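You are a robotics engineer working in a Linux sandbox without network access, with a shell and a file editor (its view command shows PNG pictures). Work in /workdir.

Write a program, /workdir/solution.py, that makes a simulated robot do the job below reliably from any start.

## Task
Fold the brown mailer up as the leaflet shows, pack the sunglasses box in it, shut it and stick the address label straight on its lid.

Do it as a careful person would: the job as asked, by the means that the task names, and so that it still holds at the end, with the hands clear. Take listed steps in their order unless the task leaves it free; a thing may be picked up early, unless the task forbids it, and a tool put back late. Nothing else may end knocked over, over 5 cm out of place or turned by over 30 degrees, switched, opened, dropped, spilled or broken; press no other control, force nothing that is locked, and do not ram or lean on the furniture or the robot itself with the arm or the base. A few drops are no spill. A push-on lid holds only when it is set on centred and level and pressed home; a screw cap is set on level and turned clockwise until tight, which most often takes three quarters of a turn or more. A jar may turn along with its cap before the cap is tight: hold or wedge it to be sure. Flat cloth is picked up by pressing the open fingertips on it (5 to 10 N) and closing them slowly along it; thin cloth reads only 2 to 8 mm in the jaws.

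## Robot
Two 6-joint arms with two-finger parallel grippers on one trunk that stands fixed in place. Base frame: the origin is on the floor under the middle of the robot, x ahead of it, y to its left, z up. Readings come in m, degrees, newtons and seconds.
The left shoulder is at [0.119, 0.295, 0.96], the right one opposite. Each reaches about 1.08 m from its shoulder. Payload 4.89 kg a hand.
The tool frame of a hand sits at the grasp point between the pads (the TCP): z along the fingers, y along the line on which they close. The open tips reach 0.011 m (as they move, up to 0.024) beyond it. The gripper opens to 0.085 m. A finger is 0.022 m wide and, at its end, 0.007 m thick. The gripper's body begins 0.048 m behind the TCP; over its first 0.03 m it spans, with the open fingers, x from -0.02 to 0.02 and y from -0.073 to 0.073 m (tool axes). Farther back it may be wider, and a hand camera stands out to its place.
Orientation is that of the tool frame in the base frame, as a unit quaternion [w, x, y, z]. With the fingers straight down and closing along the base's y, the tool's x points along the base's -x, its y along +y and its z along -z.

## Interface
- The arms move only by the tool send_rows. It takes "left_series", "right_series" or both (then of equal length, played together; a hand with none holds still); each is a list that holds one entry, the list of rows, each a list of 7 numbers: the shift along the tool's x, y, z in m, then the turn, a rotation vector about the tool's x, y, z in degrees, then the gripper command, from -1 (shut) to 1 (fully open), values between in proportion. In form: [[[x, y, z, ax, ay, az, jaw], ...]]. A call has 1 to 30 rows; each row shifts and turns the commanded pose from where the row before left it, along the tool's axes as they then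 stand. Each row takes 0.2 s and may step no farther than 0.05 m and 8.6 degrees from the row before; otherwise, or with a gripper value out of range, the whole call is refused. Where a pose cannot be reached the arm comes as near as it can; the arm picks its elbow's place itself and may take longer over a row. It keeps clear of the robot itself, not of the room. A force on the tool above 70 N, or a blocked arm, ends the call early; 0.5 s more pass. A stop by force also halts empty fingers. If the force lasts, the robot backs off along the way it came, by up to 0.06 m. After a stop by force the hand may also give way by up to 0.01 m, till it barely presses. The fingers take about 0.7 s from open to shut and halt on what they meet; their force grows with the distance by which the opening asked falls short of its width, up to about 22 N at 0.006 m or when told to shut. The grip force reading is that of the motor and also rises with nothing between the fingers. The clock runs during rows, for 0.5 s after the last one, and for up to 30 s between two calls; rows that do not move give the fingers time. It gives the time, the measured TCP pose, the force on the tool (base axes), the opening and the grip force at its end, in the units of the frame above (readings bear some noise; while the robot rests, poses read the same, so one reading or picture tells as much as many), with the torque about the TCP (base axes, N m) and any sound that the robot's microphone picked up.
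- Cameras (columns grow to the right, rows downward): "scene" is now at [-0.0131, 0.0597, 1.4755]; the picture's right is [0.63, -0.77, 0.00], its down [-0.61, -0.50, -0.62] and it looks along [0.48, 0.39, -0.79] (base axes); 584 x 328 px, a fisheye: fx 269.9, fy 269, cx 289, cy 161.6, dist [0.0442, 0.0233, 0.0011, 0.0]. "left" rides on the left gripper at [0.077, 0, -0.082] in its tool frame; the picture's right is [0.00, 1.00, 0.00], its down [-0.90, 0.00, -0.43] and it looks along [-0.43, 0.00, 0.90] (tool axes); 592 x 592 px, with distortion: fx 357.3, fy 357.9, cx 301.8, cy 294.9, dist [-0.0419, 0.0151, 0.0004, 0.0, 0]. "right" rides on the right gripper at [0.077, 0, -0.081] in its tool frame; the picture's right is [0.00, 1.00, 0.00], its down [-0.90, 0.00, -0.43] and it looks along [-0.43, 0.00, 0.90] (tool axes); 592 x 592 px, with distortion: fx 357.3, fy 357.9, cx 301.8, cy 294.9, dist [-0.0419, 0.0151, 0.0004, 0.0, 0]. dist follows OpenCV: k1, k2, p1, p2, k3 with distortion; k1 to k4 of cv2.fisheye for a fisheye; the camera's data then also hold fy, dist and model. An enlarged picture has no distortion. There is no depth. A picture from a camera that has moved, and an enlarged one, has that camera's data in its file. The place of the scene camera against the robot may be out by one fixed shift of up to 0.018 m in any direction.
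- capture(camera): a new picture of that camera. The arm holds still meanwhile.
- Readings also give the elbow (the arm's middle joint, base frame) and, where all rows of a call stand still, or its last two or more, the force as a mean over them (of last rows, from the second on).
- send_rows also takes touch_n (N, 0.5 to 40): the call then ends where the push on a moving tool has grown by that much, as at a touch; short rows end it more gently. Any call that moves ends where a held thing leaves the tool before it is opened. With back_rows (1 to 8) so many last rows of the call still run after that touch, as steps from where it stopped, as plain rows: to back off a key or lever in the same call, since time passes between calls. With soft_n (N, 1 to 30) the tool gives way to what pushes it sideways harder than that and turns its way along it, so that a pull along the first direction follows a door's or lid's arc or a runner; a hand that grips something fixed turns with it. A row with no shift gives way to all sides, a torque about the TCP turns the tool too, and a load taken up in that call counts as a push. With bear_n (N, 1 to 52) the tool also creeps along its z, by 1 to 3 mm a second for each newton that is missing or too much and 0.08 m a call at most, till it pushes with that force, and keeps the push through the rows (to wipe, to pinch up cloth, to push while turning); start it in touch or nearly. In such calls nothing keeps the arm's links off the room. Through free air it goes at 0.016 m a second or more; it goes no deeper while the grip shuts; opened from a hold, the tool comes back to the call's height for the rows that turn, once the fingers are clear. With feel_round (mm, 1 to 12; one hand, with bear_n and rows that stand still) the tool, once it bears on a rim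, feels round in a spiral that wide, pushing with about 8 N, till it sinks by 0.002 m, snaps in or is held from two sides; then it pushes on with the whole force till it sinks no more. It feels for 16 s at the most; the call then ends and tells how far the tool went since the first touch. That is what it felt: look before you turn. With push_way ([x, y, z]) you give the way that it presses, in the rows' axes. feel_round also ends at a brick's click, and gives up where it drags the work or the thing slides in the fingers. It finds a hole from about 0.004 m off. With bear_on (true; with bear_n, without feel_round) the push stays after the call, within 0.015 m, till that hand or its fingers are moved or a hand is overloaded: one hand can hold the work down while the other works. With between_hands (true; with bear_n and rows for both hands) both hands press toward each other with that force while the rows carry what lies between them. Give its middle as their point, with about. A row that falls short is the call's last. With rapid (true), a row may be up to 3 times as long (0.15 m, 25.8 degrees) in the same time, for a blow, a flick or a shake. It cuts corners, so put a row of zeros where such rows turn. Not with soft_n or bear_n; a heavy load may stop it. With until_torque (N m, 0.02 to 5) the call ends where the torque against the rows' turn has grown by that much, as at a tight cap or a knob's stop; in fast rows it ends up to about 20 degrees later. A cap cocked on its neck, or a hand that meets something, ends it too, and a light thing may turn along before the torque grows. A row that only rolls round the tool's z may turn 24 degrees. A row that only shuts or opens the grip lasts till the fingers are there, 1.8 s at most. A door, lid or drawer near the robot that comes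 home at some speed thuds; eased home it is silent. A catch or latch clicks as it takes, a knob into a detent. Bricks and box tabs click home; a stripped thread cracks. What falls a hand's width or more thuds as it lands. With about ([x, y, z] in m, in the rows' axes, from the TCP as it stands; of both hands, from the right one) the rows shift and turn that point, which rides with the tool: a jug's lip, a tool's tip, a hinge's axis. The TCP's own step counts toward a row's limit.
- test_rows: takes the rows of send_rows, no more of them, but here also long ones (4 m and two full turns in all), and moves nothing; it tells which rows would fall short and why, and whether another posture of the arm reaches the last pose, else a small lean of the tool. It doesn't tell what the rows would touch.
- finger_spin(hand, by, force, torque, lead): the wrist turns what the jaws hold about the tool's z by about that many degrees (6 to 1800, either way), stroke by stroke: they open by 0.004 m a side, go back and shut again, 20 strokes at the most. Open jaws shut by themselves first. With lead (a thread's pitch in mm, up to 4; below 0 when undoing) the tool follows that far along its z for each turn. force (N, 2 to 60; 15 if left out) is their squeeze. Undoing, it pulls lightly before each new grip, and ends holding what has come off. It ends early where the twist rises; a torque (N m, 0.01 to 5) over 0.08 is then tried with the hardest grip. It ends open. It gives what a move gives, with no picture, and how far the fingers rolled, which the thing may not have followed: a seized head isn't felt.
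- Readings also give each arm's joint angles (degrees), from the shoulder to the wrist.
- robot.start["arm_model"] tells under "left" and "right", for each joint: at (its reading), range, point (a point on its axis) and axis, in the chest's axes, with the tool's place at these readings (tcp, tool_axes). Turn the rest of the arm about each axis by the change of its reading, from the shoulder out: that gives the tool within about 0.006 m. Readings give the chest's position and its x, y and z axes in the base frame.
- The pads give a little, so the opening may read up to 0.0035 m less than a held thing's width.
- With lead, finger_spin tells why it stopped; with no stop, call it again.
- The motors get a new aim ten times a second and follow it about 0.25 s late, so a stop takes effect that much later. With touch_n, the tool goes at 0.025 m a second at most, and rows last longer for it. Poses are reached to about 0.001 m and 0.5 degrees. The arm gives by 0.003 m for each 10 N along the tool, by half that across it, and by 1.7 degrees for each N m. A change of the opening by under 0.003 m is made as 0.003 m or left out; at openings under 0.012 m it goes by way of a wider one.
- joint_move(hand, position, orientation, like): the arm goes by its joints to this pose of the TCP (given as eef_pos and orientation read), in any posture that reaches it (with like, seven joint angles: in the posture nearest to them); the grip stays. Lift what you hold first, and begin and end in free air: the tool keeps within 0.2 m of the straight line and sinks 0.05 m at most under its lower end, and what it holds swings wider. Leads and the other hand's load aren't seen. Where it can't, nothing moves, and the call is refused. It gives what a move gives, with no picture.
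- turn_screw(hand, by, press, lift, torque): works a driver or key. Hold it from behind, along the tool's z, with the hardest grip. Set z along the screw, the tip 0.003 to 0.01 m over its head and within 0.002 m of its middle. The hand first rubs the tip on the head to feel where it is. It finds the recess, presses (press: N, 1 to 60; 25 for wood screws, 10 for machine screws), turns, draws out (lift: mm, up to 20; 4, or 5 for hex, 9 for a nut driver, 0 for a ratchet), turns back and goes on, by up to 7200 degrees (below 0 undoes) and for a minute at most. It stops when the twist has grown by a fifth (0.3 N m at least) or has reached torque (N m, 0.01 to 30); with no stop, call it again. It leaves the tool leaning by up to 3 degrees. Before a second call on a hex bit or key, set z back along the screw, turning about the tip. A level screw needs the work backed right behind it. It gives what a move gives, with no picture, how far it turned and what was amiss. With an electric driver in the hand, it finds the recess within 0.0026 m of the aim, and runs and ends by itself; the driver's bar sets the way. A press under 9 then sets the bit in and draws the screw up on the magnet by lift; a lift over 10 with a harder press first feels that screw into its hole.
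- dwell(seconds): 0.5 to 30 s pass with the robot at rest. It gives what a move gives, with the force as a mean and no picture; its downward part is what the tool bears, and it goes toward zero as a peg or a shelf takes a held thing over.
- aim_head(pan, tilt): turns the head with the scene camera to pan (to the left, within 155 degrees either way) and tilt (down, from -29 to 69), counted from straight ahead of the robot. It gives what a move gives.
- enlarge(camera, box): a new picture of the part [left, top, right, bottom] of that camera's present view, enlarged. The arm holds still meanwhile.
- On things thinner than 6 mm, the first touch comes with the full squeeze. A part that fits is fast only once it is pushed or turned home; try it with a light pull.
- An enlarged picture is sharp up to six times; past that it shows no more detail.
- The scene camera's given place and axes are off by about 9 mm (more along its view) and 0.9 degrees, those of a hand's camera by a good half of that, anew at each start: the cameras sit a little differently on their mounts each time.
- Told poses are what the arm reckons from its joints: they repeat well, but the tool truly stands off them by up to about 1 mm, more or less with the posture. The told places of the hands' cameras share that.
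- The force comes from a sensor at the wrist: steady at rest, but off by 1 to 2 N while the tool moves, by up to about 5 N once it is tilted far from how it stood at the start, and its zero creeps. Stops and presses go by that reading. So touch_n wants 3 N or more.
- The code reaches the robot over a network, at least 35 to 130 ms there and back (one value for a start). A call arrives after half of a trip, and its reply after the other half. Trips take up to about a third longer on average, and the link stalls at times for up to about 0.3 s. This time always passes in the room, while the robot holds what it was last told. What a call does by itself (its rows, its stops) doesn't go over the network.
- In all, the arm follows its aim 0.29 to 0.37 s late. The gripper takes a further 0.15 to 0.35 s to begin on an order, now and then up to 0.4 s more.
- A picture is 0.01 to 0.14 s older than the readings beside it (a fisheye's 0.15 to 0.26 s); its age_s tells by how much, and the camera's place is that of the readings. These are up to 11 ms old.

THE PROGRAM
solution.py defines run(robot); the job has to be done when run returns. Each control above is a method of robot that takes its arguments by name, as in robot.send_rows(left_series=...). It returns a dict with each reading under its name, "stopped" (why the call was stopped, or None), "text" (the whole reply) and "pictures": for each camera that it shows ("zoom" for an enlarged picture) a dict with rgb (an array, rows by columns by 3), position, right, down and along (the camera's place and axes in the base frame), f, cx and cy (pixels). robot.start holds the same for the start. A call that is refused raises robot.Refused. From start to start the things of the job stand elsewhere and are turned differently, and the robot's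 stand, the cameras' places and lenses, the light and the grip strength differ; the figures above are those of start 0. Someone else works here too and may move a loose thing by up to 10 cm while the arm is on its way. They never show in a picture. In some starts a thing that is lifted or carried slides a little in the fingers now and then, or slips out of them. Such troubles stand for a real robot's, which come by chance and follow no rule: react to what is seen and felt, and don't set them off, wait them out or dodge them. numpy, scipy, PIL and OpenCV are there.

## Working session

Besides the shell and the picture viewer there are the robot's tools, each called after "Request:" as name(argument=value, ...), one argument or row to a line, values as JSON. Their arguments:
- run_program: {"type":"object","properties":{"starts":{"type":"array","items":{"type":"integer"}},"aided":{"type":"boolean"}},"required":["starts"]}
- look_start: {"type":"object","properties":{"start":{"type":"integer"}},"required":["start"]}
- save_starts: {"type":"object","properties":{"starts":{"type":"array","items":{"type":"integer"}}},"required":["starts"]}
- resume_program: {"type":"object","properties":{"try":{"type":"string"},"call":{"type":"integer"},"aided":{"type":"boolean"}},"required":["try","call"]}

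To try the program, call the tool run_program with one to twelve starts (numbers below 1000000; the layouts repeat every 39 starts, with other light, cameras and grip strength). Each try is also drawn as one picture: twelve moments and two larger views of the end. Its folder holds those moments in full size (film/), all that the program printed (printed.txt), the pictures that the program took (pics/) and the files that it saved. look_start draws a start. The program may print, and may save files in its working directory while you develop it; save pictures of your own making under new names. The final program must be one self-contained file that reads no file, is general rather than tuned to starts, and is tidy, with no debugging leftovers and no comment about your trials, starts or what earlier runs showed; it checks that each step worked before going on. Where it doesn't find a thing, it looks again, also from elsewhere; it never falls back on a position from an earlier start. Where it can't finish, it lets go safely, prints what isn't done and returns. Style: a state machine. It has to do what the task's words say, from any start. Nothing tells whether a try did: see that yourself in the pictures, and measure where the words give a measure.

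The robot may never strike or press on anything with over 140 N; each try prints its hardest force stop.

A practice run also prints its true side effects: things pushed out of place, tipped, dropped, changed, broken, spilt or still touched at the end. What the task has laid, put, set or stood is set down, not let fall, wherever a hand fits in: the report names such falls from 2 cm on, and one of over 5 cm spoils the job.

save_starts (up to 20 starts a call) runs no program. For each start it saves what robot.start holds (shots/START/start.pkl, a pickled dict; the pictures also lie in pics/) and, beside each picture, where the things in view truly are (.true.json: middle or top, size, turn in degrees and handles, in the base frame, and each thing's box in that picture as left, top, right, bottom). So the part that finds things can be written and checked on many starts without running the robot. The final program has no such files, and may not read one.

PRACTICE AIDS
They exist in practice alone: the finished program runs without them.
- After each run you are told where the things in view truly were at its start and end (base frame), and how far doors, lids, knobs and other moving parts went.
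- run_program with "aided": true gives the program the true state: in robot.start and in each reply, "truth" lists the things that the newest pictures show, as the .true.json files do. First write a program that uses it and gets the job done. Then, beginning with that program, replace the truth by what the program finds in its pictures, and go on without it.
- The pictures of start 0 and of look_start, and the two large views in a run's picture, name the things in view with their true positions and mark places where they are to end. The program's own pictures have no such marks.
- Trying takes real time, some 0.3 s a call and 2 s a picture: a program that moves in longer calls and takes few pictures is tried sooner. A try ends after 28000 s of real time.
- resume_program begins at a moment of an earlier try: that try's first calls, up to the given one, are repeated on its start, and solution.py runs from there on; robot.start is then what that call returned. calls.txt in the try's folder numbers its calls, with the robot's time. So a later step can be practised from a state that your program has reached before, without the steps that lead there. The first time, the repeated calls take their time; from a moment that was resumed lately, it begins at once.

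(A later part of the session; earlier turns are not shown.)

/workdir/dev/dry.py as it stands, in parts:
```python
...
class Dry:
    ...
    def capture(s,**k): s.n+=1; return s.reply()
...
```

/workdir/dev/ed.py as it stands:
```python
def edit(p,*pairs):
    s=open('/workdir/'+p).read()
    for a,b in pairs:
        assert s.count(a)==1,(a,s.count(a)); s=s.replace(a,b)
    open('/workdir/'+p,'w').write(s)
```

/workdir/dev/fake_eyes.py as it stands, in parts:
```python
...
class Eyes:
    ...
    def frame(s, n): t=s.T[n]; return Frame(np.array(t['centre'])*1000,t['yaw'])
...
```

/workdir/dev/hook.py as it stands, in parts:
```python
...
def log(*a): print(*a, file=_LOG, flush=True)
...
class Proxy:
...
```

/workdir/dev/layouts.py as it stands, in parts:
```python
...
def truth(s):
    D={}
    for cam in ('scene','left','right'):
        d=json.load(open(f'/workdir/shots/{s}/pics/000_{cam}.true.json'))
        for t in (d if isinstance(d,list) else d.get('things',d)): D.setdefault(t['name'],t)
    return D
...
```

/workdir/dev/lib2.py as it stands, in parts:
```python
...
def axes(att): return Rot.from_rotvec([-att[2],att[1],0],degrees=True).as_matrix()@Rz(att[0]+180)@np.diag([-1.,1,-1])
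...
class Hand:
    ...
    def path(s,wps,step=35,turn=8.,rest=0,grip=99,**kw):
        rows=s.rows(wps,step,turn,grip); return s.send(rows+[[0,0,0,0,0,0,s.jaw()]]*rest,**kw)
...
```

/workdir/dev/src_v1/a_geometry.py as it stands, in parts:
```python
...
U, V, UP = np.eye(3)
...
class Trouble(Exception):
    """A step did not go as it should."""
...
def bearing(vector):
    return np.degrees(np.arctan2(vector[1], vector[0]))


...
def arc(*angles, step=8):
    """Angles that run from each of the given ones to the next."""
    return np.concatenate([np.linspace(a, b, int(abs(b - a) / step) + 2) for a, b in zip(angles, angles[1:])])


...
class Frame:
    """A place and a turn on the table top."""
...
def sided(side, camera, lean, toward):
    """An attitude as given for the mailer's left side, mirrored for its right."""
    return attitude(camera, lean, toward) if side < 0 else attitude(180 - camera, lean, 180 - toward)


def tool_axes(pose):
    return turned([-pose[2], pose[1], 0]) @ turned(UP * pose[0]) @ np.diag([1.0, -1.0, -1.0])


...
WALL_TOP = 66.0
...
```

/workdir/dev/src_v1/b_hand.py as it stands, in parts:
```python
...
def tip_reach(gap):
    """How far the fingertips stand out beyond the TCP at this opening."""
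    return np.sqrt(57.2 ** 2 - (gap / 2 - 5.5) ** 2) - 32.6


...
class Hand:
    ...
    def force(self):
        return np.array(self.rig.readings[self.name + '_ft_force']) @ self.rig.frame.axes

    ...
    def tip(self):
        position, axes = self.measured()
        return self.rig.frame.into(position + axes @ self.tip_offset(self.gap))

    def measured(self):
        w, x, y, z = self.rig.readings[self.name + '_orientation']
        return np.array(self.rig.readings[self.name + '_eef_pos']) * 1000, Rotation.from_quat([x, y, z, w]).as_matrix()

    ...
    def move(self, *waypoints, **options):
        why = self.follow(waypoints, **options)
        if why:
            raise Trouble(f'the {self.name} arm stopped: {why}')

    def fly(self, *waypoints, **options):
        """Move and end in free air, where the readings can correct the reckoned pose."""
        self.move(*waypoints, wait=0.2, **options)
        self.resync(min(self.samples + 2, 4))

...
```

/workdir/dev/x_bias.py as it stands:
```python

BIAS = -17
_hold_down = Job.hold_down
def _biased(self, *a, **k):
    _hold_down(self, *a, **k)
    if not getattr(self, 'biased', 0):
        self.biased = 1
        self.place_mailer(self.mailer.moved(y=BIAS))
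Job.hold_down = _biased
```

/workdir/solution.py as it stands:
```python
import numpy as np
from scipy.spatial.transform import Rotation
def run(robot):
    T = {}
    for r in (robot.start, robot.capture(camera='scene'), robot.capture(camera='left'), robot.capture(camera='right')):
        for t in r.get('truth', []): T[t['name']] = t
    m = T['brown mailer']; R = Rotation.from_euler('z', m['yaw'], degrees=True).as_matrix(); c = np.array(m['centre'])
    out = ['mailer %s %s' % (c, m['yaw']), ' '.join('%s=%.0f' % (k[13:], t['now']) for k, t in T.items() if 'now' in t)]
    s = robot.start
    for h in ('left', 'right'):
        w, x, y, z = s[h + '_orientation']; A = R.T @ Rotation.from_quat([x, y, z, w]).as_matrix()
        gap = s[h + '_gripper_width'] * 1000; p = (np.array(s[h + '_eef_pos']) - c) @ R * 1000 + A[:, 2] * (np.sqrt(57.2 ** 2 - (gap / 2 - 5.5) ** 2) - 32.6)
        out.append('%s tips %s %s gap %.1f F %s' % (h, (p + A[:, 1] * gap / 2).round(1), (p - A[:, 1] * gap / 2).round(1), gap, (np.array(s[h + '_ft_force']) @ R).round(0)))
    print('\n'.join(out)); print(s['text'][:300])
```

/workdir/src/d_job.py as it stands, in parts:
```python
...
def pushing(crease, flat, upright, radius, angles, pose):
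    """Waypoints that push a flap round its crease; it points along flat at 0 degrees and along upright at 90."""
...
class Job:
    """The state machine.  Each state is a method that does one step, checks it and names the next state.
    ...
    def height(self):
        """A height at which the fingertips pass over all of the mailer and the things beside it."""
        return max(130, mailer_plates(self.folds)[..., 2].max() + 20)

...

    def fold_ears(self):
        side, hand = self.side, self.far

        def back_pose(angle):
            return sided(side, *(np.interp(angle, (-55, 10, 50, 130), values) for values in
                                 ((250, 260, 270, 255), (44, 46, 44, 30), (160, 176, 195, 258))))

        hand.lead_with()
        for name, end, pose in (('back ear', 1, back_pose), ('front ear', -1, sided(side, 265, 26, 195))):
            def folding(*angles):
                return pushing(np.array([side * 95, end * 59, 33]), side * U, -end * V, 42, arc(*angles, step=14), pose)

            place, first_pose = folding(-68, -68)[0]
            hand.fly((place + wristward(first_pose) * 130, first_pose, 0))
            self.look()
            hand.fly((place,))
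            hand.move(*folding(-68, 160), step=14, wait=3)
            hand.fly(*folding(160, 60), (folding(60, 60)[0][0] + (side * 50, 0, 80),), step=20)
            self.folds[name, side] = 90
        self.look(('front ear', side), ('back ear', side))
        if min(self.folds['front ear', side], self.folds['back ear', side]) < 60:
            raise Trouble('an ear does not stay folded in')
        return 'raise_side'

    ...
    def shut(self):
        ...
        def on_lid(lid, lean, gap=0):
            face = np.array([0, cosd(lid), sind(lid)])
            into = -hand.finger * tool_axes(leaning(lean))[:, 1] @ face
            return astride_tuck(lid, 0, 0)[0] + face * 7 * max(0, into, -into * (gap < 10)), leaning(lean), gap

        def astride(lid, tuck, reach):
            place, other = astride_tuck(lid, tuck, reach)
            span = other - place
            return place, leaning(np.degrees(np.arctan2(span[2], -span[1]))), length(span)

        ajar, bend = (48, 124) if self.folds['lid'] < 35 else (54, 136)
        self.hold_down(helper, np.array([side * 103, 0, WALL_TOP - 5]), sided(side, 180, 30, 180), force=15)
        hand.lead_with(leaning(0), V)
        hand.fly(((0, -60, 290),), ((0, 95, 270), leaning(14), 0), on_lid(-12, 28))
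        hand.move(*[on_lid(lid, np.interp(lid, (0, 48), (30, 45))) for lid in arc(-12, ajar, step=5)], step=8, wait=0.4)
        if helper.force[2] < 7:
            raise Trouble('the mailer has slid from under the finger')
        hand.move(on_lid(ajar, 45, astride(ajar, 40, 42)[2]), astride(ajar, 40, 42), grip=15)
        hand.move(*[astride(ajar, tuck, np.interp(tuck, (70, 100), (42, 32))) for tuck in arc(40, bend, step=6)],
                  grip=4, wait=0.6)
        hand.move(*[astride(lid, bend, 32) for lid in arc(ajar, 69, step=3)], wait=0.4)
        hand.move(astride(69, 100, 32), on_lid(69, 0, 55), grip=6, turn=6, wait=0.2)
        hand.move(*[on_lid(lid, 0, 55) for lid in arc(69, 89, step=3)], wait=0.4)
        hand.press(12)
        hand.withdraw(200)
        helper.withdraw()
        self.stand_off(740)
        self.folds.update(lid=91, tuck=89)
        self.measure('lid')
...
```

Request:
resume_program(
  try="063_start1001",
  call=150,
  aided=true,
)

```text
start 1001: the program ran to its end; ended at 271 s after 3 calls; force stops 1, the hardest at 73 N; side effects: po mailer front is still touched; po mailer right back ear is still touched; picture: runs/070_start1001/film.png
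truly, at the start (base frame, m): brown mailer middle [0.645, 0.309, 0.741], turned -63.0 degrees; sunglasses box middle [0.895, 0.055, 0.758], turned 31.0 degrees; brown mailer inside top [0.648, 0.311, 0.743], turned -63.0 degrees; address label middle [1.021, 0.237, 0.815], turned -62.0 degrees; brow pad middle [0.424, 0.485, 0.754], turned -45.0 degrees; ear grip middle [0.474, 0.535, 0.764], turned -45.0 degrees; brown mailer left front ear middle [0.51, 0.376, 0.741], turned to -0.0 degrees (shut 90.0, open 0.0); brown mailer left wall top middle [0.569, 0.455, 0.741], turned to 0.0 degrees (shut 90.0, open 0.0); brown mailer left inner wall middle [0.553, 0.486, 0.741], turned to 0.0 degrees (shut 90.0, open 0.0); brown mailer left outer wall middle [0.585, 0.424, 0.741], turned to -0.0 degrees (shut 90.0, open 0.0); side shield middle [0.526, 0.587, 0.772], turned -45.0 degrees; brow pad middle [0.363, 0.546, 0.754], turned -45.0 degrees; ear grip middle [0.413, 0.595, 0.764], turned -45.0 degrees; brown mailer front wall middle [0.565, 0.268, 0.741], turned to 0.0 degrees (shut 90.0, open 0.0); left sport temple middle [0.578, 0.647, 0.816], turned -45.0 degrees; brown mailer right inner wall middle [0.736, 0.132, 0.741], turned to 0.0 degrees (shut 90.0, open 0.0)
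truly, at the end (base frame, m): brown mailer middle [0.62, 0.322, 0.742], turned -129.0 degrees; sunglasses box middle [0.895, 0.055, 0.758], turned 31.0 degrees; brown mailer inside top [0.623, 0.32, 0.744], turned -129.0 degrees; address label middle [1.021, 0.237, 0.815], turned -62.0 degrees; brown mailer right back ear middle [0.581, 0.223, 0.772], turned to 74.1 degrees (shut 90.0, open 0.0); brown mailer front wall middle [0.575, 0.36, 0.773], turned to 91.5 degrees (shut 90.0, open 0.0); brown mailer right outer wall middle [0.538, 0.222, 0.741], turned to -2.8 degrees (shut 90.0, open 0.0); brown mailer left front ear middle [0.652, 0.454, 0.772], turned to -1.3 degrees (shut 90.0, open 0.0); brown mailer right lid wing middle [0.594, 0.202, 0.864], turned to 0.0 degrees (shut 90.0, open 0.0); brown mailer right wall top middle [0.516, 0.195, 0.739], turned to -0.3 degrees (shut 90.0, open 0.0); brown mailer right front ear middle [0.498, 0.266, 0.772], turned to -1.3 degrees (shut 90.0, open 0.0); brown mailer right inner wall middle [0.494, 0.169, 0.738], turned to 0.2 degrees (shut 90.0, open 0.0); brown mailer left outer wall middle [0.703, 0.423, 0.742], turned to 0.6 degrees (shut 90.0, open 0.0); brown mailer back wall middle [0.665, 0.286, 0.774], turned to 91.1 degrees (shut 90.0, open 0.0); brown mailer lid middle [0.664, 0.287, 0.863], turned to 0.3 degrees (shut 90.0, open 0.0); brown mailer left lid wing middle [0.734, 0.373, 0.863], turned to 0.0 degrees (shut 90.0, open 0.0)
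truly, parts that move: brown mailer left front ear turns from 90 (shut) to 0 (open) degrees: -0 at the start, -1.8 to -0 on the way, -1.3 at the end; brown mailer left wall top turns from 90 (shut) to 0 (open) degrees: 0 at the start, 0 to 0 on the way, 0 at the end; brown mailer left inner wall turns from 90 (shut) to 0 (open) degrees: 0 at the start, 0 to 0 on the way, 0 at the end; brown mailer left outer wall turns from 90 (shut) to 0 (open) degrees: -0 at the start, -0 to 0.6 on the way, 0.6 at the end; brown mailer front wall turns from 90 (shut) to 0 (open) degrees: 0 at the start, -1.3 to 135.2 on the way, 91.5 at the end; brown mailer right inner wall turns from 90 (shut) to 0 (open) degrees: 0 at the start, 0 to 0.4 on the way, 0.2 at the end; brown mailer left back ear turns from 90 (shut) to 0 (open) degrees: 0 at the start, -72.8 to 0 on the way, -41.2 at the end; brown mailer back wall turns from 90 (shut) to 0 (open) degrees: -0 at the start, -0.7 to 160.6 on the way, 91.1 at the end
mailer [0.62  0.322 0.742] -129.0
right back ear=74 front wall=92 right outer wall=-3 left front ear=-1 right lid wing=0 right wall top=-0 right front ear=-1 right inner wall=0 left outer wall=1 back wall=91 left wall top=0 lid=0 left lid wing=0
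left tips [-46.6 -57.3  21.6] [-46.6 -60.2  21.7] gap 2.9 F [ 1. -1.  4.]
right tips [116.7  26.   39.4] [116.7  26.   39.4] gap 0.0 F [-0.  2. -3.]
time: 270.6
left_eef_pos: [0.6076, 0.3991, 0.7875]
left_orientation: [0.039, 0.898, 0.425, -0.107]
left_ft_force: [-1.2, -0.5, 4.1]
left_ft_torque: [-0.01, -0.14, 0.06]
left_gripper_width: 0.0029
left_finger_force: 39.9
left_joint angles: [-14.9, 29.1, 0.0, 108.2, 126.1, 83.5, -144.9]
left_elbow: [0
```

```bash
cd /workdir
cat dev/build.py; sed -n 75,90p dev/hook.py
cat > dev/x_ear.py <<'E'

RISE = (33, 33)
def run(robot):
    P = Proxy(robot, 149); job = Job(P); P.job = job; rig = job.rig; hand = rig.hands[1]; side = 1
    for c in ('scene',): P.capture(camera=c)
    def back_pose(angle):
        return sided(side, *(np.interp(angle, (-55, 10, 50, 130), values) for values in ((250, 260, 270, 255), (44, 46, 44, 30), (160, 176, 195, 258))))
    def folding(*angles):
        return [(place + UP * (np.interp(a, (50, 110), RISE) - 33), pose) for a in arc(*angles, step=14) for place, pose in pushing(np.array([95, 59, 33]), U, -V, 42, [a], back_pose)]
    place, pose = folding(-68, -68)[0]
    hand.gap = 0; position, axes = hand.measured()
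    yaw = bearing((axes @ tool_axes(pose).T)[:, 0]); rig.frame = Frame((0, 0), yaw)
    rig.frame = Frame((position + axes[:, 2] * tip_reach(0) - rig.frame.axes @ place)[:2], yaw)
    t = P.truth['brown mailer']; log('frame', rig.frame.centre, yaw, t['centre'], t['yaw'], 'tip', hand.tip, place)
    rig.hands[0].pinning = True
    way = folding(-68, 160)
    try:
        if STEPWISE:
            hand.move(*way[:8], step=14)
            for w in way[8:]: hand.move(w, step=14)
        else: hand.move(*way, step=14, wait=3)
    except Trouble as e: log('TROUBLE', e)
STEPWISE = 1
E
python dev/build.py real extra=dev/x_ear.py; grep -n "^def run\|^STEPWISE\|^RISE" solution.py; sed -n 20,75p src/a_geometry.py
```

```text
"""python dev/build.py final | fake|real [run-folder state-file-prefix] [stop=STATE] [extra=FILE]"""
import sys,glob,base64,re,os
os.chdir('/workdir'); a=[x for x in sys.argv[1:] if '=' not in x]; o=dict(x.split('=') for x in sys.argv[1:] if '=' in x)
eyes=['dev/tbl2.py','dev/fake_eyes.py'] if a[0]=='fake' else ['src/c_vision.py']
src=''.join(open(f).read() for f in ['src/a_geometry.py','src/b_hand.py',*eyes,'src/d_job.py'])
if a[0]!='final':
    if 'extra' in o: src+=open(o['extra']).read()
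    names=re.findall(r'    def (\w+)\(self\):',src[src.index('class Job'):]); names=[n for n in dict.fromkeys(names) if f"'{n}'" in src]
    h=open('dev/hook.py').read().replace('RESUME = None','STATES = %r\nRESUME = None'%names)
    if len(a)>1:
        f,=glob.glob(f'runs/{a[1]}*/state_{a[2]}*.pkl'); n,st=re.search(r'state_(\d+)_(\w+)\.pkl',f).groups()
        h=h.replace('RESUME = None','RESUME = %r'%((int(n),o.get('state',st),base64.b64encode(open(f,'rb').read()).decode()),)); print('resume',f.split('/')[1],int(n),st)
    if 'stop' in o: h=h.replace('STOP_AT = None','STOP_AT = %r'%o['stop'])
    src+=h
open('solution.py','w').write(src); compile(src,'solution.py','exec')
    real = getattr(Job, name)
    def method(self, *a):
        log('PLAN', name, _f(self.bench.into(a[0])) if name == 'slide_blank' else _f(np.atleast_1d(a[0]))); return real(self, *a)
    setattr(Job, name, method)
for _n in ('slide_blank', 'turn_blank', 'shove_box'): _args(_n)
class _Save(pickle.Pickler):
    def persistent_id(s, o):
        if isinstance(o, Proxy): return 'robot'
        if isinstance(o, type) and globals().get(o.__name__) is o and o.__module__ == Job.__module__: return o.__name__
        if isinstance(o, dict) and 'left_eef_pos' in o: return 'readings'
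        if isinstance(o, np.ndarray) and o.size > 200000: return 'big'
def _state(name):
    real = getattr(Job, name)
    def method(self):
        P = self.rig.robot
        if sys._getframe(1).f_code.co_name in ('run', 'work'):
1887:def run(robot):
1890:RISE = (33, 33)
1891:def run(robot):
1911:STEPWISE = 1
2011:def run(robot):
class Trouble(Exception):
    """A step did not go as it should."""


class Lost(Trouble):
    """A thing does not show in the pictures."""


# ---------------------------------------------------------------- geometry

def sind(angle):
    return np.sin(np.radians(angle))


def cosd(angle):
    return np.cos(np.radians(angle))


def wrap(angle, period=360):
    return (angle + period / 2) % period - period / 2


def heading(angle):
    return np.array([cosd(angle), sind(angle), 0.0])


def bearing(vector):
    return np.degrees(np.arctan2(vector[1], vector[0]))


def length(vector):
    return float(np.linalg.norm(vector))


def turned(vector):
    """The rotation matrix of a rotation vector."""
    return Rotation.from_rotvec(vector, degrees=True).as_matrix()


def arc(*angles, step=8):
    """Angles that run from each of the given ones to the next."""
    return np.concatenate([np.linspace(a, b, int(abs(b - a) / step) + 2) for a, b in zip(angles, angles[1:])])


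def at_height(point, z):
    return np.array([point[0], point[1], z])


class Frame:
    """A place and a turn on the table top."""

    def __init__(self, centre, yaw):
        self.centre = at_height(centre, TABLE_HEIGHT)
        self.yaw = float(yaw)
        self.axes = turned(UP * yaw)
```

Request:
resume_program(
  try="063_start1001",
  call=149,
  aided=true,
)

```text
start 1001: the program ran to its end; ended at 266 s after 0 calls; force stops 0; side effects: po mailer front is still touched; picture: runs/071_start1001/film.png
truly, at the start (base frame, m): brown mailer middle [0.645, 0.309, 0.741], turned -63.0 degrees; sunglasses box middle [0.895, 0.055, 0.758], turned 31.0 degrees; brown mailer inside top [0.648, 0.311, 0.743], turned -63.0 degrees; address label middle [1.021, 0.237, 0.815], turned -62.0 degrees; brow pad middle [0.424, 0.485, 0.754], turned -45.0 degrees; ear grip middle [0.474, 0.535, 0.764], turned -45.0 degrees; brown mailer left front ear middle [0.51, 0.376, 0.741], turned to -0.0 degrees (shut 90.0, open 0.0); brown mailer left wall top middle [0.569, 0.455, 0.741], turned to 0.0 degrees (shut 90.0, open 0.0); brown mailer left inner wall middle [0.553, 0.486, 0.741], turned to 0.0 degrees (shut 90.0, open 0.0); brown mailer left outer wall middle [0.585, 0.424, 0.741], turned to -0.0 degrees (shut 90.0, open 0.0); side shield middle [0.526, 0.587, 0.772], turned -45.0 degrees; brow pad middle [0.363, 0.546, 0.754], turned -45.0 degrees; ear grip middle [0.413, 0.595, 0.764], turned -45.0 degrees; brown mailer front wall middle [0.565, 0.268, 0.741], turned to 0.0 degrees (shut 90.0, open 0.0); left sport temple middle [0.578, 0.647, 0.816], turned -45.0 degrees; brown mailer right inner wall middle [0.736, 0.132, 0.741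], turned to 0.0 degrees (shut 90.0, open 0.0)
truly, at the end (base frame, m): brown mailer middle [0.615, 0.307, 0.742], turned -130.0 degrees; sunglasses box middle [0.895, 0.055, 0.758], turned 31.0 degrees; brown mailer inside top [0.618, 0.304, 0.743], turned -130.0 degrees; address label middle [1.021, 0.237, 0.815], turned -62.0 degrees; brown mailer right back ear middle [0.601, 0.169, 0.77], turned to -41.2 degrees (shut 90.0, open 0.0); brown mailer front wall middle [0.57, 0.345, 0.773], turned to 89.9 degrees (shut 90.0, open 0.0); brown mailer left front ear middle [0.647, 0.438, 0.772], turned to -1.3 degrees (shut 90.0, open 0.0); brown mailer right lid wing middle [0.596, 0.179, 0.862], turned to 0.0 degrees (shut 90.0, open 0.0); brown mailer left outer wall middle [0.699, 0.406, 0.742], turned to 0.3 degrees (shut 90.0, open 0.0); brown mailer right outer wall middle [0.531, 0.208, 0.741], turned to -0.1 degrees (shut 90.0, open 0.0); brown mailer back wall middle [0.662, 0.267, 0.773], turned to 85.4 degrees (shut 90.0, open 0.0); brown mailer right wall top middle [0.508, 0.181, 0.741], turned to -0.3 degrees (shut 90.0, open 0.0); brown mailer left wall top middle [0.721, 0.433, 0.742], turned to 0.0 degrees (shut 90.0, open 0.0); brown mailer lid middle [0.667, 0.263, 0.862], turned to 0.2 degrees (shut 90.0, open 0.0); brown mailer right inner wall middle [0.486, 0.155, 0.741], turned to 0.2 degrees (shut 90.0, open 0.0); brown mailer left back ear middle [0.749, 0.344, 0.77], turned to -41.2 degrees (shut 90.0, open 0.0)
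truly, parts that move: brown mailer left front ear turns from 90 (shut) to 0 (open) degrees: -0 at the start, -1.8 to -0 on the way, -1.3 at the end; brown mailer left wall top turns from 90 (shut) to 0 (open) degrees: 0 at the start, 0 to 0 on the way, 0 at the end; brown mailer left inner wall turns from 90 (shut) to 0 (open) degrees: 0 at the start, 0 to 0 on the way, 0 at the end; brown mailer left outer wall turns from 90 (shut) to 0 (open) degrees: -0 at the start, -0 to 0.3 on the way, 0.3 at the end; brown mailer front wall turns from 90 (shut) to 0 (open) degrees: 0 at the start, -1.3 to 135.2 on the way, 89.9 at the end; brown mailer right inner wall turns from 90 (shut) to 0 (open) degrees: 0 at the start, 0 to 0.4 on the way, 0.2 at the end; brown mailer left back ear turns from 90 (shut) to 0 (open) degrees: 0 at the start, -72.8 to 0 on the way, -41.2 at the end; brown mailer back wall turns from 90 (shut) to 0 (open) degrees: -0 at the start, -0.7 to 160.6 on the way, 85.4 at the end
ion.py", line 2021, in start
    else: init(self, robot)
          ~~~~^^^^^^^^^^^^^
  File "solution.py", line 980, in __init__
    self.eyes = Eyes(self.rig)
                ~~~~^^^^^^^^^^
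  File "solution.py", line 657, in __init__
    self.cameras = {name: Camera(name, rig.readings['pictures'][name], error)
                                       ~~~~~~~~~~~~~~~~~~~~~~~~^^^^^^
KeyError: 'left'
```

```bash
cd /workdir && sed -i 's/P = Proxy(robot, 149); job = Job(P); P.job = job; rig = job.rig;/P = Proxy(robot, 149); rig = Rig(P);/' dev/x_ear.py && python dev/build.py real extra=dev/x_ear.py
```

```text
(no output)
```

Request:
resume_program(
  try="063_start1001",
  call=149,
  aided=true,
)

```text
start 1001: the program ran to its end; ended at 278 s after 12 calls; force stops 0; side effects: po mailer front is still touched; po mailer right back ear is still touched; picture: runs/072_start1001/film.png
truly, at the start (base frame, m): brown mailer middle [0.645, 0.309, 0.741], turned -63.0 degrees; sunglasses box middle [0.895, 0.055, 0.758], turned 31.0 degrees; brown mailer inside top [0.648, 0.311, 0.743], turned -63.0 degrees; address label middle [1.021, 0.237, 0.815], turned -62.0 degrees; brow pad middle [0.424, 0.485, 0.754], turned -45.0 degrees; ear grip middle [0.474, 0.535, 0.764], turned -45.0 degrees; brown mailer left front ear middle [0.51, 0.376, 0.741], turned to -0.0 degrees (shut 90.0, open 0.0); brown mailer left wall top middle [0.569, 0.455, 0.741], turned to 0.0 degrees (shut 90.0, open 0.0); brown mailer left inner wall middle [0.553, 0.486, 0.741], turned to 0.0 degrees (shut 90.0, open 0.0); brown mailer left outer wall middle [0.585, 0.424, 0.741], turned to -0.0 degrees (shut 90.0, open 0.0); side shield middle [0.526, 0.587, 0.772], turned -45.0 degrees; brow pad middle [0.363, 0.546, 0.754], turned -45.0 degrees; ear grip middle [0.413, 0.595, 0.764], turned -45.0 degrees; brown mailer front wall middle [0.565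, 0.268, 0.741], turned to 0.0 degrees (shut 90.0, open 0.0); left sport temple middle [0.578, 0.647, 0.816], turned -45.0 degrees; brown mailer right inner wall middle [0.736, 0.132, 0.741], turned to 0.0 degrees (shut 90.0, open 0.0)
truly, at the end (base frame, m): brown mailer middle [0.616, 0.309, 0.741], turned -130.0 degrees; sunglasses box middle [0.895, 0.055, 0.758], turned 31.0 degrees; brown mailer inside top [0.619, 0.306, 0.743], turned -130.0 degrees; address label middle [1.021, 0.237, 0.815], turned -62.0 degrees; brown mailer right back ear middle [0.609, 0.222, 0.772], turned to 155.5 degrees (shut 90.0, open 0.0); brown mailer front wall middle [0.571, 0.346, 0.773], turned to 90.2 degrees (shut 90.0, open 0.0); brown mailer left front ear middle [0.648, 0.44, 0.772], turned to -1.3 degrees (shut 90.0, open 0.0); brown mailer back wall middle [0.663, 0.269, 0.773], turned to 85.6 degrees (shut 90.0, open 0.0); brown mailer right outer wall middle [0.532, 0.209, 0.742], turned to 0.7 degrees (shut 90.0, open 0.0); brown mailer right lid wing middle [0.597, 0.18, 0.862], turned to 0.0 degrees (shut 90.0, open 0.0); brown mailer right front ear middle [0.492, 0.254, 0.772], turned to -1.3 degrees (shut 90.0, open 0.0); brown mailer lid middle [0.668, 0.265, 0.862], turned to 0.3 degrees (shut 90.0, open 0.0); brown mailer left outer wall middle [0.699, 0.408, 0.742], turned to 0.5 degrees (shut 90.0, open 0.0); brown mailer right wall top middle [0.51, 0.182, 0.742], turned to -0.3 degrees (shut 90.0, open 0.0); brown mailer right inner wall middle [0.488, 0.156, 0.743], turned to 0.2 degrees (shut 90.0, open 0.0); brown mailer left back ear middle [0.75, 0.346, 0.77], turned to -41.2 degrees (shut 90.0, open 0.0)
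truly, parts that move: brown mailer left front ear turns from 90 (shut) to 0 (open) degrees: -0 at the start, -1.3 to -0 on the way, -1.3 at the end; brown mailer left wall top turns from 90 (shut) to 0 (open) degrees: 0 at the start, 0 to 0 on the way, 0 at the end; brown mailer left inner wall turns from 90 (shut) to 0 (open) degrees: 0 at the start, 0 to 0 on the way, 0 at the end; brown mailer left outer wall turns from 90 (shut) to 0 (open) degrees: -0 at the start, -0 to 0.5 on the way, 0.5 at the end; brown mailer front wall turns from 90 (shut) to 0 (open) degrees: 0 at the start, 0 to 91.1 on the way, 90.2 at the end; brown mailer right inner wall turns from 90 (shut) to 0 (open) degrees: 0 at the start, 0 to 0.2 on the way, 0.2 at the end; brown mailer right back ear turns from 90 (shut) to 0 (open) degrees: -41.2 at the start, -41.2 to 155.5 on the way, 155.5 at the end; brown mailer right lid wing turns from 90 (shut) to 0 (open) degrees: 0 at the start, 0 to 0 on the way, 0 at the end
```

```bash
cd /workdir && cut -c1-220 runs/072_start1001/log.txt
```

```text
frame [616.64695059 307.19329617 740.        ] -130.29231469364075 [0.615, 0.307, 0.742] -130.0 tip [ 99.04868669 102.66268359  31.00507222] [ 99.04868669 102.66268359  33.        ]
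151 t268  r 9 tip [139 54 34] F [-0 2 -1] w0.0  PIN[-44 -61 24][2 -2 14] M=[614 307 2 -130] B=[895 55 18 31] L=[1021 237 75 -62] rbe=21 fw=90 lfe=-1 row=-0 bw=93 rwt=-0 lbe=-41 rfe=-1
152 t269  r 2 tip [137 43 34] F [0 2 -0] w0.0  PIN[-44 -61 24][2 -3 19] rbe=34 bw=94
153 t270  r 1 tip [132 33 33] F [1 4 -2] w0.0  PIN[-45 -61 24][3 -3 18] M=[614 307 2 -131] rbe=46 row=-4 bw=96
154 t271  r 2 tip [124 26 34] F [3 5 -0] w0.0  PIN[-45 -61 24][1 -2 15] M=[614 308 2 -131] rbe=59 row=-8 bw=97
155 t272  r 2 tip [116 22 36] F [12 10 3] w0.0  PIN[-46 -62 24][-4 -4 15] M=[614 309 3 -131] rbe=72 fw=91 row=-14 bw=96
156 t273  r 2 tip [102 16 34] F [1 2 -3] w0.0  PIN[-47 -61 24][-6 -5 15] M=[615 310 2 -130] rbe=90 fw=90 row=1 bw=92
157 t274  r 2 tip [95 16 34] F [0 3 -3] w0.0  PIN[-46 -61 24][-5 -4 15] M=[616 309 2 -130] rbe=103
158 t276  r 2 tip [86 16 33] F [1 2 -2] w0.0  PIN[-46 -61 23][-4 -4 15] rbe=116
159 t276  r 1 tip [77 18 34] F [-0 2 -3] w0.0  PIN[-46 -61 23][-4 -4 15] rbe=130 bw=90
160 t277  r 1 tip [68 24 33] F [1 2 -2] w0.0  PIN[-46 -61 23][-5 -3 15] rbe=143 bw=89
161 t278  r 1 tip [60 33 34] F [0 2 -2] w0.0  PIN[-46 -61 23][-4 -3 16] M=[616 309 1 -130] rbe=156 bw=86
```

```bash
cd /workdir && sed -i 's/^RISE = .*/RISE = (22, 44)/; s/np.interp(a, (50, 110), RISE)/np.interp(a, (25, 100), RISE)/; s/place, pose = folding(-68, -68)\[0\]/place, pose = pushing(np.array([95, 59, 33]), U, -V, 42, [-68], back_pose)[0]/' dev/x_ear.py && python dev/build.py real extra=dev/x_ear.py
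```

```text
(no output)
```

Request:
resume_program(
  try="063_start1001",
  call=149,
  aided=true,
)

```text
start 1001: the program ran to its end; ended at 278 s after 12 calls; force stops 0; side effects: po mailer front is still touched; po mailer right back ear is still touched; picture: runs/073_start1001/film.png
truly, at the start (base frame, m): brown mailer middle [0.645, 0.309, 0.741], turned -63.0 degrees; sunglasses box middle [0.895, 0.055, 0.758], turned 31.0 degrees; brown mailer inside top [0.648, 0.311, 0.743], turned -63.0 degrees; address label middle [1.021, 0.237, 0.815], turned -62.0 degrees; brow pad middle [0.424, 0.485, 0.754], turned -45.0 degrees; ear grip middle [0.474, 0.535, 0.764], turned -45.0 degrees; brown mailer left front ear middle [0.51, 0.376, 0.741], turned to -0.0 degrees (shut 90.0, open 0.0); brown mailer left wall top middle [0.569, 0.455, 0.741], turned to 0.0 degrees (shut 90.0, open 0.0); brown mailer left inner wall middle [0.553, 0.486, 0.741], turned to 0.0 degrees (shut 90.0, open 0.0); brown mailer left outer wall middle [0.585, 0.424, 0.741], turned to -0.0 degrees (shut 90.0, open 0.0); side shield middle [0.526, 0.587, 0.772], turned -45.0 degrees; brow pad middle [0.363, 0.546, 0.754], turned -45.0 degrees; ear grip middle [0.413, 0.595, 0.764], turned -45.0 degrees; brown mailer front wall middle [0.565, 0.268, 0.741], turned to 0.0 degrees (shut 90.0, open 0.0); left sport temple middle [0.578, 0.647, 0.816], turned -45.0 degrees; brown mailer right inner wall middle [0.736, 0.132, 0.741], turned to 0.0 degrees (shut 90.0, open 0.0)
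truly, at the end (base frame, m): brown mailer middle [0.615, 0.307, 0.742], turned -130.0 degrees; sunglasses box middle [0.895, 0.055, 0.758], turned 31.0 degrees; brown mailer inside top [0.618, 0.304, 0.743], turned -130.0 degrees; address label middle [1.021, 0.237, 0.815], turned -62.0 degrees; brown mailer right back ear middle [0.608, 0.219, 0.773], turned to 152.7 degrees (shut 90.0, open 0.0); brown mailer front wall middle [0.57, 0.345, 0.773], turned to 89.7 degrees (shut 90.0, open 0.0); brown mailer left front ear middle [0.647, 0.438, 0.772], turned to -1.3 degrees (shut 90.0, open 0.0); brown mailer back wall middle [0.663, 0.266, 0.773], turned to 82.3 degrees (shut 90.0, open 0.0); brown mailer right lid wing middle [0.601, 0.174, 0.862], turned to 0.0 degrees (shut 90.0, open 0.0); brown mailer right outer wall middle [0.531, 0.208, 0.742], turned to -0.0 degrees (shut 90.0, open 0.0); brown mailer lid middle [0.672, 0.259, 0.861], turned to 0.2 degrees (shut 90.0, open 0.0); brown mailer right front ear middle [0.491, 0.253, 0.772], turned to -1.3 degrees (shut 90.0, open 0.0); brown mailer left outer wall middle [0.699, 0.406, 0.742], turned to 0.3 degrees (shut 90.0, open 0.0); brown mailer right wall top middle [0.509, 0.181, 0.742], turned to -0.3 degrees (shut 90.0, open 0.0); brown mailer right inner wall middle [0.487, 0.155, 0.742], turned to 0.2 degrees (shut 90.0, open 0.0); brown mailer left back ear middle [0.75, 0.343, 0.769], turned to -41.2 degrees (shut 90.0, open 0.0)
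truly, parts that move: brown mailer left front ear turns from 90 (shut) to 0 (open) degrees: -0 at the start, -1.3 to -0 on the way, -1.3 at the end; brown mailer left wall top turns from 90 (shut) to 0 (open) degrees: 0 at the start, 0 to 0 on the way, 0 at the end; brown mailer left inner wall turns from 90 (shut) to 0 (open) degrees: 0 at the start, 0 to 0 on the way, 0 at the end; brown mailer left outer wall turns from 90 (shut) to 0 (open) degrees: -0 at the start, -0 to 0.3 on the way, 0.3 at the end; brown mailer front wall turns from 90 (shut) to 0 (open) degrees: 0 at the start, 0 to 90 on the way, 89.7 at the end; brown mailer right inner wall turns from 90 (shut) to 0 (open) degrees: 0 at the start, 0 to 0.2 on the way, 0.2 at the end; brown mailer right back ear turns from 90 (shut) to 0 (open) degrees: -41.2 at the start, -41.2 to 152.8 on the way, 152.7 at the end; brown mailer right lid wing turns from 90 (shut) to 0 (open) degrees: 0 at the start, 0 to 0 on the way, 0 at the end
```

```bash
cd /workdir && cut -c1-220 runs/073_start1001/log.txt
```

```text
frame [616.64695059 307.19329617 740.        ] -130.29231469364075 [0.615, 0.307, 0.742] -130.0 tip [ 99.04868669 102.66268359  31.00507222] [ 99.04868669 102.66268359  33.        ]
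151 t268  r 9 tip [139 53 23] F [-0 2 -1] w0.0  PIN[-44 -61 24][1 -1 13] M=[614 307 2 -130] B=[895 55 18 31] L=[1021 237 75 -62] rbe=24 fw=90 lfe=-1 row=-0 bw=88 rwt=-0 lbe=-41 rfe=-1
152 t269  r 2 tip [137 42 27] F [-0 2 -1] w0.0  PIN[-44 -61 24][3 -3 15] rbe=38 bw=89
153 t270  r 1 tip [131 33 31] F [1 2 -2] w0.0  PIN[-44 -61 24][-0 -1 12] rbe=51 bw=90
154 t271  r 2 tip [124 25 34] F [0 2 -2] w0.0  PIN[-44 -61 24][3 -2 16] rbe=64 bw=92
155 t272  r 2 tip [112 19 39] F [1 3 -3] w0.0  PIN[-44 -61 24][3 -3 17] M=[615 307 2 -130] rbe=80
156 t273  r 2 tip [102 16 42] F [1 3 -2] w0.0  PIN[-44 -61 24][2 -2 14] rbe=92
157 t274  r 2 tip [94 15 44] F [0 2 -2] w0.0  PIN[-44 -60 24][1 -1 13] rbe=104
158 t275  r 2 tip [85 16 44] F [1 1 -2] w0.0  PIN[-44 -60 24][-1 -1 12] rbe=119 bw=91
159 t276  r 1 tip [77 19 44] F [1 2 -3] w0.0  PIN[-44 -60 24][2 -2 15] rbe=131 bw=90
160 t277  r 1 tip [67 25 44] F [0 1 -3] w0.0  PIN[-44 -60 23][-2 -1 14] M=[615 307 1 -130] rbe=142 bw=87
161 t278  r 1 tip [60 34 44] F [-0 2 -2] w0.0  PIN[-45 -61 23][2 0 14] M=[615 307 2 -130] rbe=153 bw=82
```

```bash
cd /workdir && python - <<'E'
import sys; sys.path.insert(0,'dev')
from ed import edit
edit('dev/x_ear.py',("RISE = (22, 44)","RISE = (22, 44, 30)"),("(25, 100), RISE","(25, 100, 145), RISE"),
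("else: hand.move(*way, step=14, wait=3)","""else:
            hand.move(*way, step=14, wait=3)
            hand.fly(*folding(160, 60), (folding(60, 60)[0][0] + (side * 50, 0, 80),), step=20)"""),("STEPWISE = 1","STEPWISE = 0"))
E
python dev/build.py real extra=dev/x_ear.py; grep -A12 "===== fold_ears" runs/064_start1001/log.txt | cut -c1-200 | head -14
```

```text
===== fold_ears 145
146 t263 fold_ears:1448<work:996 r 13 tip [184 133 123] F [0 -0 0] w0.0  PIN[-46 -60 25][0 -2 14] 
148 SEE mailer [-484 104 -85] err -0.8 1.2 -0.0  cpu0.2 | 
149 t265 fold_ears:1450<work:996 r 5 tip [99 103 31] F [0 -0 0] w0.0  PIN[-46 -60 25][4 -3 16] 
150 t272 fold_ears:1451<work:996 r 30 tip [60 33 32] F [0 2 -2] w0.0  PIN[-46 -60 24][2 -3 18] M=[-484 104 2 -85] bw=84 rbe=154
151 t275 fold_ears:1451<work:996 r 10 tip [60 33 32] F [0 2 -3] w0.0  PIN[-46 -60 24][5 -2 20] bw=82 rbe=153
152 t279 fold_ears:1452<work:996 r 20 tip [178 29 111] F [-0 2 -2] w0.0  PIN[-45 -60 23][4 -1 16] M=[-484 103 2 -85] rbe=88
153 t281 fold_ears:1448<work:996 r 6 tip [156 -117 149] F [-0 1 -1] w0.0  PIN[-45 -60 23][2 -2 15] 
155 SEE mailer [-483 104 -85] err -0.8 0.9 -0.2  cpu0.2 | 
156 t283 fold_ears:1450<work:996 r 5 tip [101 -102 32] F [0 1 -1] w0.0  PIN[-46 -61 23][2 -2 15] 
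157 t290 fold_ears:1451<work:996 r 30 tip [61 -31 33] F [1 2 -1] w0.0  PIN[-46 -61 22][1 -3 18] M=[-485 103 2 -85] rfe=158
158 t291 fold_ears:1451<work:996 r 3 tip [61 -31 33] F [0 2 -2] w0.0  PIN[-46 -61 22][3 -3 16] 
159 t295 fold_ears:1452<work:996 r 15 tip [177 -29 112] F [-0 1 -1] w0.0  PIN[-46 -60 22][4 -3 16] M=[-484 103 2 -85] bw=83 rfe=90
--
```

Request:
resume_program(
  try="063_start1001",
  call=149,
  aided=true,
)

```text
start 1001: the program ran to its end; ended at 280 s after 4 calls; force stops 0; side effects: po mailer front is still touched; picture: runs/074_start1001/film.png
truly, at the start (base frame, m): brown mailer middle [0.645, 0.309, 0.741], turned -63.0 degrees; sunglasses box middle [0.895, 0.055, 0.758], turned 31.0 degrees; brown mailer inside top [0.648, 0.311, 0.743], turned -63.0 degrees; address label middle [1.021, 0.237, 0.815], turned -62.0 degrees; brow pad middle [0.424, 0.485, 0.754], turned -45.0 degrees; ear grip middle [0.474, 0.535, 0.764], turned -45.0 degrees; brown mailer left front ear middle [0.51, 0.376, 0.741], turned to -0.0 degrees (shut 90.0, open 0.0); brown mailer left wall top middle [0.569, 0.455, 0.741], turned to 0.0 degrees (shut 90.0, open 0.0); brown mailer left inner wall middle [0.553, 0.486, 0.741], turned to 0.0 degrees (shut 90.0, open 0.0); brown mailer left outer wall middle [0.585, 0.424, 0.741], turned to -0.0 degrees (shut 90.0, open 0.0); side shield middle [0.526, 0.587, 0.772], turned -45.0 degrees; brow pad middle [0.363, 0.546, 0.754], turned -45.0 degrees; ear grip middle [0.413, 0.595, 0.764], turned -45.0 degrees; brown mailer front wall middle [0.565, 0.268, 0.741], turned to 0.0 degrees (shut 90.0, open 0.0); left sport temple middle [0.578, 0.647, 0.816], turned -45.0 degrees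; brown mailer right inner wall middle [0.736, 0.132, 0.741], turned to 0.0 degrees (shut 90.0, open 0.0)
truly, at the end (base frame, m): brown mailer middle [0.615, 0.307, 0.742], turned -130.0 degrees; sunglasses box middle [0.895, 0.055, 0.758], turned 31.0 degrees; brown mailer inside top [0.618, 0.304, 0.743], turned -130.0 degrees; address label middle [1.021, 0.237, 0.815], turned -62.0 degrees; brown mailer front wall middle [0.57, 0.345, 0.773], turned to 89.9 degrees (shut 90.0, open 0.0); brown mailer left front ear middle [0.648, 0.438, 0.772], turned to -1.3 degrees (shut 90.0, open 0.0); brown mailer right lid wing middle [0.6, 0.175, 0.862], turned to 0.0 degrees (shut 90.0, open 0.0); brown mailer left outer wall middle [0.699, 0.406, 0.742], turned to 0.3 degrees (shut 90.0, open 0.0); brown mailer right inner wall middle [0.486, 0.155, 0.741], turned to 0.2 degrees (shut 90.0, open 0.0); brown mailer right wall top middle [0.509, 0.181, 0.741], turned to -0.3 degrees (shut 90.0, open 0.0); brown mailer back wall middle [0.663, 0.266, 0.773], turned to 82.9 degrees (shut 90.0, open 0.0); brown mailer left wall top middle [0.721, 0.433, 0.742], turned to 0.0 degrees (shut 90.0, open 0.0); brown mailer right back ear middle [0.581, 0.21, 0.775], turned to 88.8 degrees (shut 90.0, open 0.0); brown mailer right outer wall middle [0.531, 0.208, 0.742], turned to -0.1 degrees (shut 90.0, open 0.0); brown mailer right front ear middle [0.491, 0.253, 0.772], turned to -1.3 degrees (shut 90.0, open 0.0); brown mailer lid middle [0.671, 0.259, 0.861], turned to 0.2 degrees (shut 90.0, open 0.0)
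truly, parts that move: brown mailer left front ear turns from 90 (shut) to 0 (open) degrees: -0 at the start, -1.3 to -0 on the way, -1.3 at the end; brown mailer left wall top turns from 90 (shut) to 0 (open) degrees: 0 at the start, 0 to 0 on the way, 0 at the end; brown mailer left inner wall turns from 90 (shut) to 0 (open) degrees: 0 at the start, 0 to 0 on the way, 0 at the end; brown mailer left outer wall turns from 90 (shut) to 0 (open) degrees: -0 at the start, -0 to 0.3 on the way, 0.3 at the end; brown mailer front wall turns from 90 (shut) to 0 (open) degrees: 0 at the start, 0 to 89.9 on the way, 89.9 at the end; brown mailer right inner wall turns from 90 (shut) to 0 (open) degrees: 0 at the start, 0 to 0.2 on the way, 0.2 at the end; brown mailer right back ear turns from 90 (shut) to 0 (open) degrees: -41.2 at the start, -41.2 to 156 on the way, 88.8 at the end; brown mailer right lid wing turns from 90 (shut) to 0 (open) degrees: 0 at the start, 0 to 0 on the way, 0 at the end
```

```bash
cd /workdir && cut -c1-220 runs/074_start1001/log.txt
```

```text
frame [616.64695059 307.19329617 740.        ] -130.29231469364075 [0.615, 0.307, 0.742] -130.0 tip [ 99.04868669 102.66268359  31.00507222] [ 99.04868669 102.66268359  33.        ]
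151 t272  r 30 tip [60 34 30] F [-0 1 -2] w0.0  PIN[-44 -60 24][1 -0 13] M=[615 307 2 -130] B=[895 55 18 31] L=[1021 237 75 -62] rbe=156 fw=90 lfe=-1 bw=85 rwt=-0 lbe=-41 rfe=-1
152 t275  r 10 tip [60 34 30] F [0 2 -3] w0.0  PIN[-44 -60 24][4 -1 17] rbe=155 bw=83
153 t280  r 20 tip [177 29 112] F [-0 1 -2] w0.0  PIN[-45 -61 23][3 -2 16] rbe=89 row=-0
```

```bash
cd /workdir && python - <<'E'
import sys; sys.path.insert(0,'dev')
from ed import edit
edit('src/d_job.py',
("""    def fold_ears(self):
        side, hand = self.side, self.far
""","""    def fold_ears(self):
        \"\"\"Sweep the ears in; the finger rises on the back one, so that its corner stays off the side flap.\"\"\"
        side, hand = self.side, self.far
"""),
("""        for name, end, pose in (('back ear', 1, back_pose), ('front ear', -1, sided(side, 265, 26, 195))):
            def folding(*angles):
                return pushing(np.array([side * 95, end * 59, 33]), side * U, -end * V, 42, arc(*angles, step=14), pose)
""","""        for name, end, pose, heights in (('back ear', 1, back_pose, (22, 44, 30)),
                                         ('front ear', -1, sided(side, 265, 26, 195), (33, 33, 33))):
            def folding(*angles):
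                return [pushing(np.array([side * 95, end * 59, np.interp(angle, (25, 100, 145), heights)]),
                                side * U, -end * V, 42, [angle], pose)[0] for angle in arc(*angles, step=14)]
"""),
("np.array([side * 103, 0, WALL_TOP - 5]), sided(side, 180, 30, 180), force=15)","np.array([side * 101.5, 0, WALL_TOP - 4]), sided(side, 180, 30, 180), force=26)"),
("""        if helper.force[2] < 7:
            raise Trouble('the mailer has slid from under the finger')
        hand.move(on_lid(ajar, 45, astride(ajar, 40, 42)[2]), astride(ajar, 40, 42), grip=15)
""","""        hand.move(on_lid(ajar, 45, astride(ajar, 40, 42)[2]), astride(ajar, 40, 42), grip=15)
        if helper.tip[2] < WALL_TOP - 16:
            raise Trouble('the mailer has slid from under the finger')
"""))
E
sed -i 's/^BIAS = .*/BIAS = 0/' dev/x_bias.py; python dev/build.py real 064_start3120 357_shut extra=dev/x_bias.py stop=peel_label
```

```text
resume 064_start3120 357 shut
```

Request:
resume_program(
  try="064_start3120",
  call=357,
  aided=true,
)

```text
start 3120: the program ran to its end; ended at 722 s after 24 calls; force stops 0; side effects: none; picture: runs/075_start3120/film.png
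truly, at the start (base frame, m): brown mailer middle [0.581, 0.401, 0.741], turned -97.0 degrees; sunglasses box middle [0.827, 0.114, 0.758], turned -112.0 degrees; brown mailer inside top [0.585, 0.401, 0.743], turned -97.0 degrees; address label middle [0.967, 0.177, 0.815], turned -49.0 degrees; brow pad middle [0.389, 0.52, 0.754], turned -45.0 degrees; brown mailer front wall middle [0.492, 0.413, 0.741], turned to 0.0 degrees (shut 90.0, open 0.0); ear grip middle [0.438, 0.57, 0.764], turned -45.0 degrees; brown mailer left front ear middle [0.508, 0.533, 0.741], turned to -0.0 degrees (shut 90.0, open 0.0); brown mailer right front ear middle [0.478, 0.292, 0.741], turned to -0.0 degrees (shut 90.0, open 0.0); side shield middle [0.49, 0.622, 0.772], turned -45.0 degrees; brow pad middle [0.328, 0.581, 0.754], turned -45.0 degrees; ear grip middle [0.378, 0.631, 0.764], turned -45.0 degrees; brown mailer left outer wall middle [0.598, 0.53, 0.741], turned to -0.0 degrees (shut 90.0, open 0.0); left sport temple middle [0.543, 0.682, 0.816], turned -45.0 degrees; brown mailer right outer wall middle [0.565, 0.273, 0.741], turned to -0.0 degrees (shut 90.0, open 0.0); side shield middle [0.43, 0.683, 0.772], turned -45.0 degrees
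truly, at the end (base frame, m): brown mailer middle [0.645, 0.356, 0.741], turned -96.0 degrees; sunglasses box middle [0.651, 0.355, 0.761], turned 84.0 degrees; address label middle [0.967, 0.177, 0.815], turned -49.0 degrees; brown mailer lid middle [0.645, 0.356, 0.802], turned to 91.1 degrees (shut 90.0, open 0.0); brown mailer front wall middle [0.586, 0.363, 0.773], turned to 89.2 degrees (shut 90.0, open 0.0); brown mailer tuck flap middle [0.589, 0.362, 0.772], turned to 88.5 degrees (shut 90.0, open 0.0); brown mailer right wall top middle [0.634, 0.262, 0.805], turned to 84.7 degrees (shut 90.0, open 0.0); brown mailer left wall top middle [0.655, 0.451, 0.805], turned to 85.9 degrees (shut 90.0, open 0.0); brown mailer right lid wing middle [0.636, 0.27, 0.779], turned to 91.0 degrees (shut 90.0, open 0.0); brown mailer left lid wing middle [0.655, 0.442, 0.779], turned to 90.7 degrees (shut 90.0, open 0.0); brown mailer right front ear middle [0.601, 0.265, 0.772], turned to 89.6 degrees (shut 90.0, open 0.0); brown mailer right inner wall middle [0.635, 0.265, 0.774], turned to 94.7 degrees (shut 90.0, open 0.0); brown mailer left inner wall middle [0.655, 0.447, 0.774], turned to 93.4 degrees (shut 90.0, open 0.0); brown mailer back wall middle [0.703, 0.35, 0.773], turned to 91.2 degrees (shut 90.0, open 0.0); brown mailer right outer wall middle [0.634, 0.258, 0.773], turned to 89.6 degrees (shut 90.0, open 0.0); brown mailer left outer wall middle [0.656, 0.454, 0.773], turned to 89.6 degrees (shut 90.0, open 0.0)
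truly, parts that move: brown mailer front wall turns from 90 (shut) to 0 (open) degrees: 0 at the start, 0 to 90.2 on the way, 89.2 at the end; brown mailer left front ear turns from 90 (shut) to 0 (open) degrees: -0 at the start, -0 to 89.5 on the way, 89.5 at the end; brown mailer right front ear turns from 90 (shut) to 0 (open) degrees: -0 at the start, -0 to 90.1 on the way, 89.6 at the end; brown mailer left outer wall turns from 90 (shut) to 0 (open) degrees: -0 at the start, -0 to 89.6 on the way, 89.6 at the end; brown mailer right outer wall turns from 90 (shut) to 0 (open) degrees: -0 at the start, -0 to 90.4 on the way, 89.6 at the end; brown mailer tuck flap turns from 90 (shut) to 0 (open) degrees: 49.8 at the start, 49.6 to 122.8 on the way, 88.5 at the end; brown mailer left lid wing turns from 90 (shut) to 0 (open) degrees: 90.8 at the start, 90.7 to 90.8 on the way, 90.7 at the end; brown mailer right lid wing turns from 90 (shut) to 0 (open) degrees: 91 at the start, 91 to 91 on the way, 91 at the end
357 shut; 381 peel_label;
```

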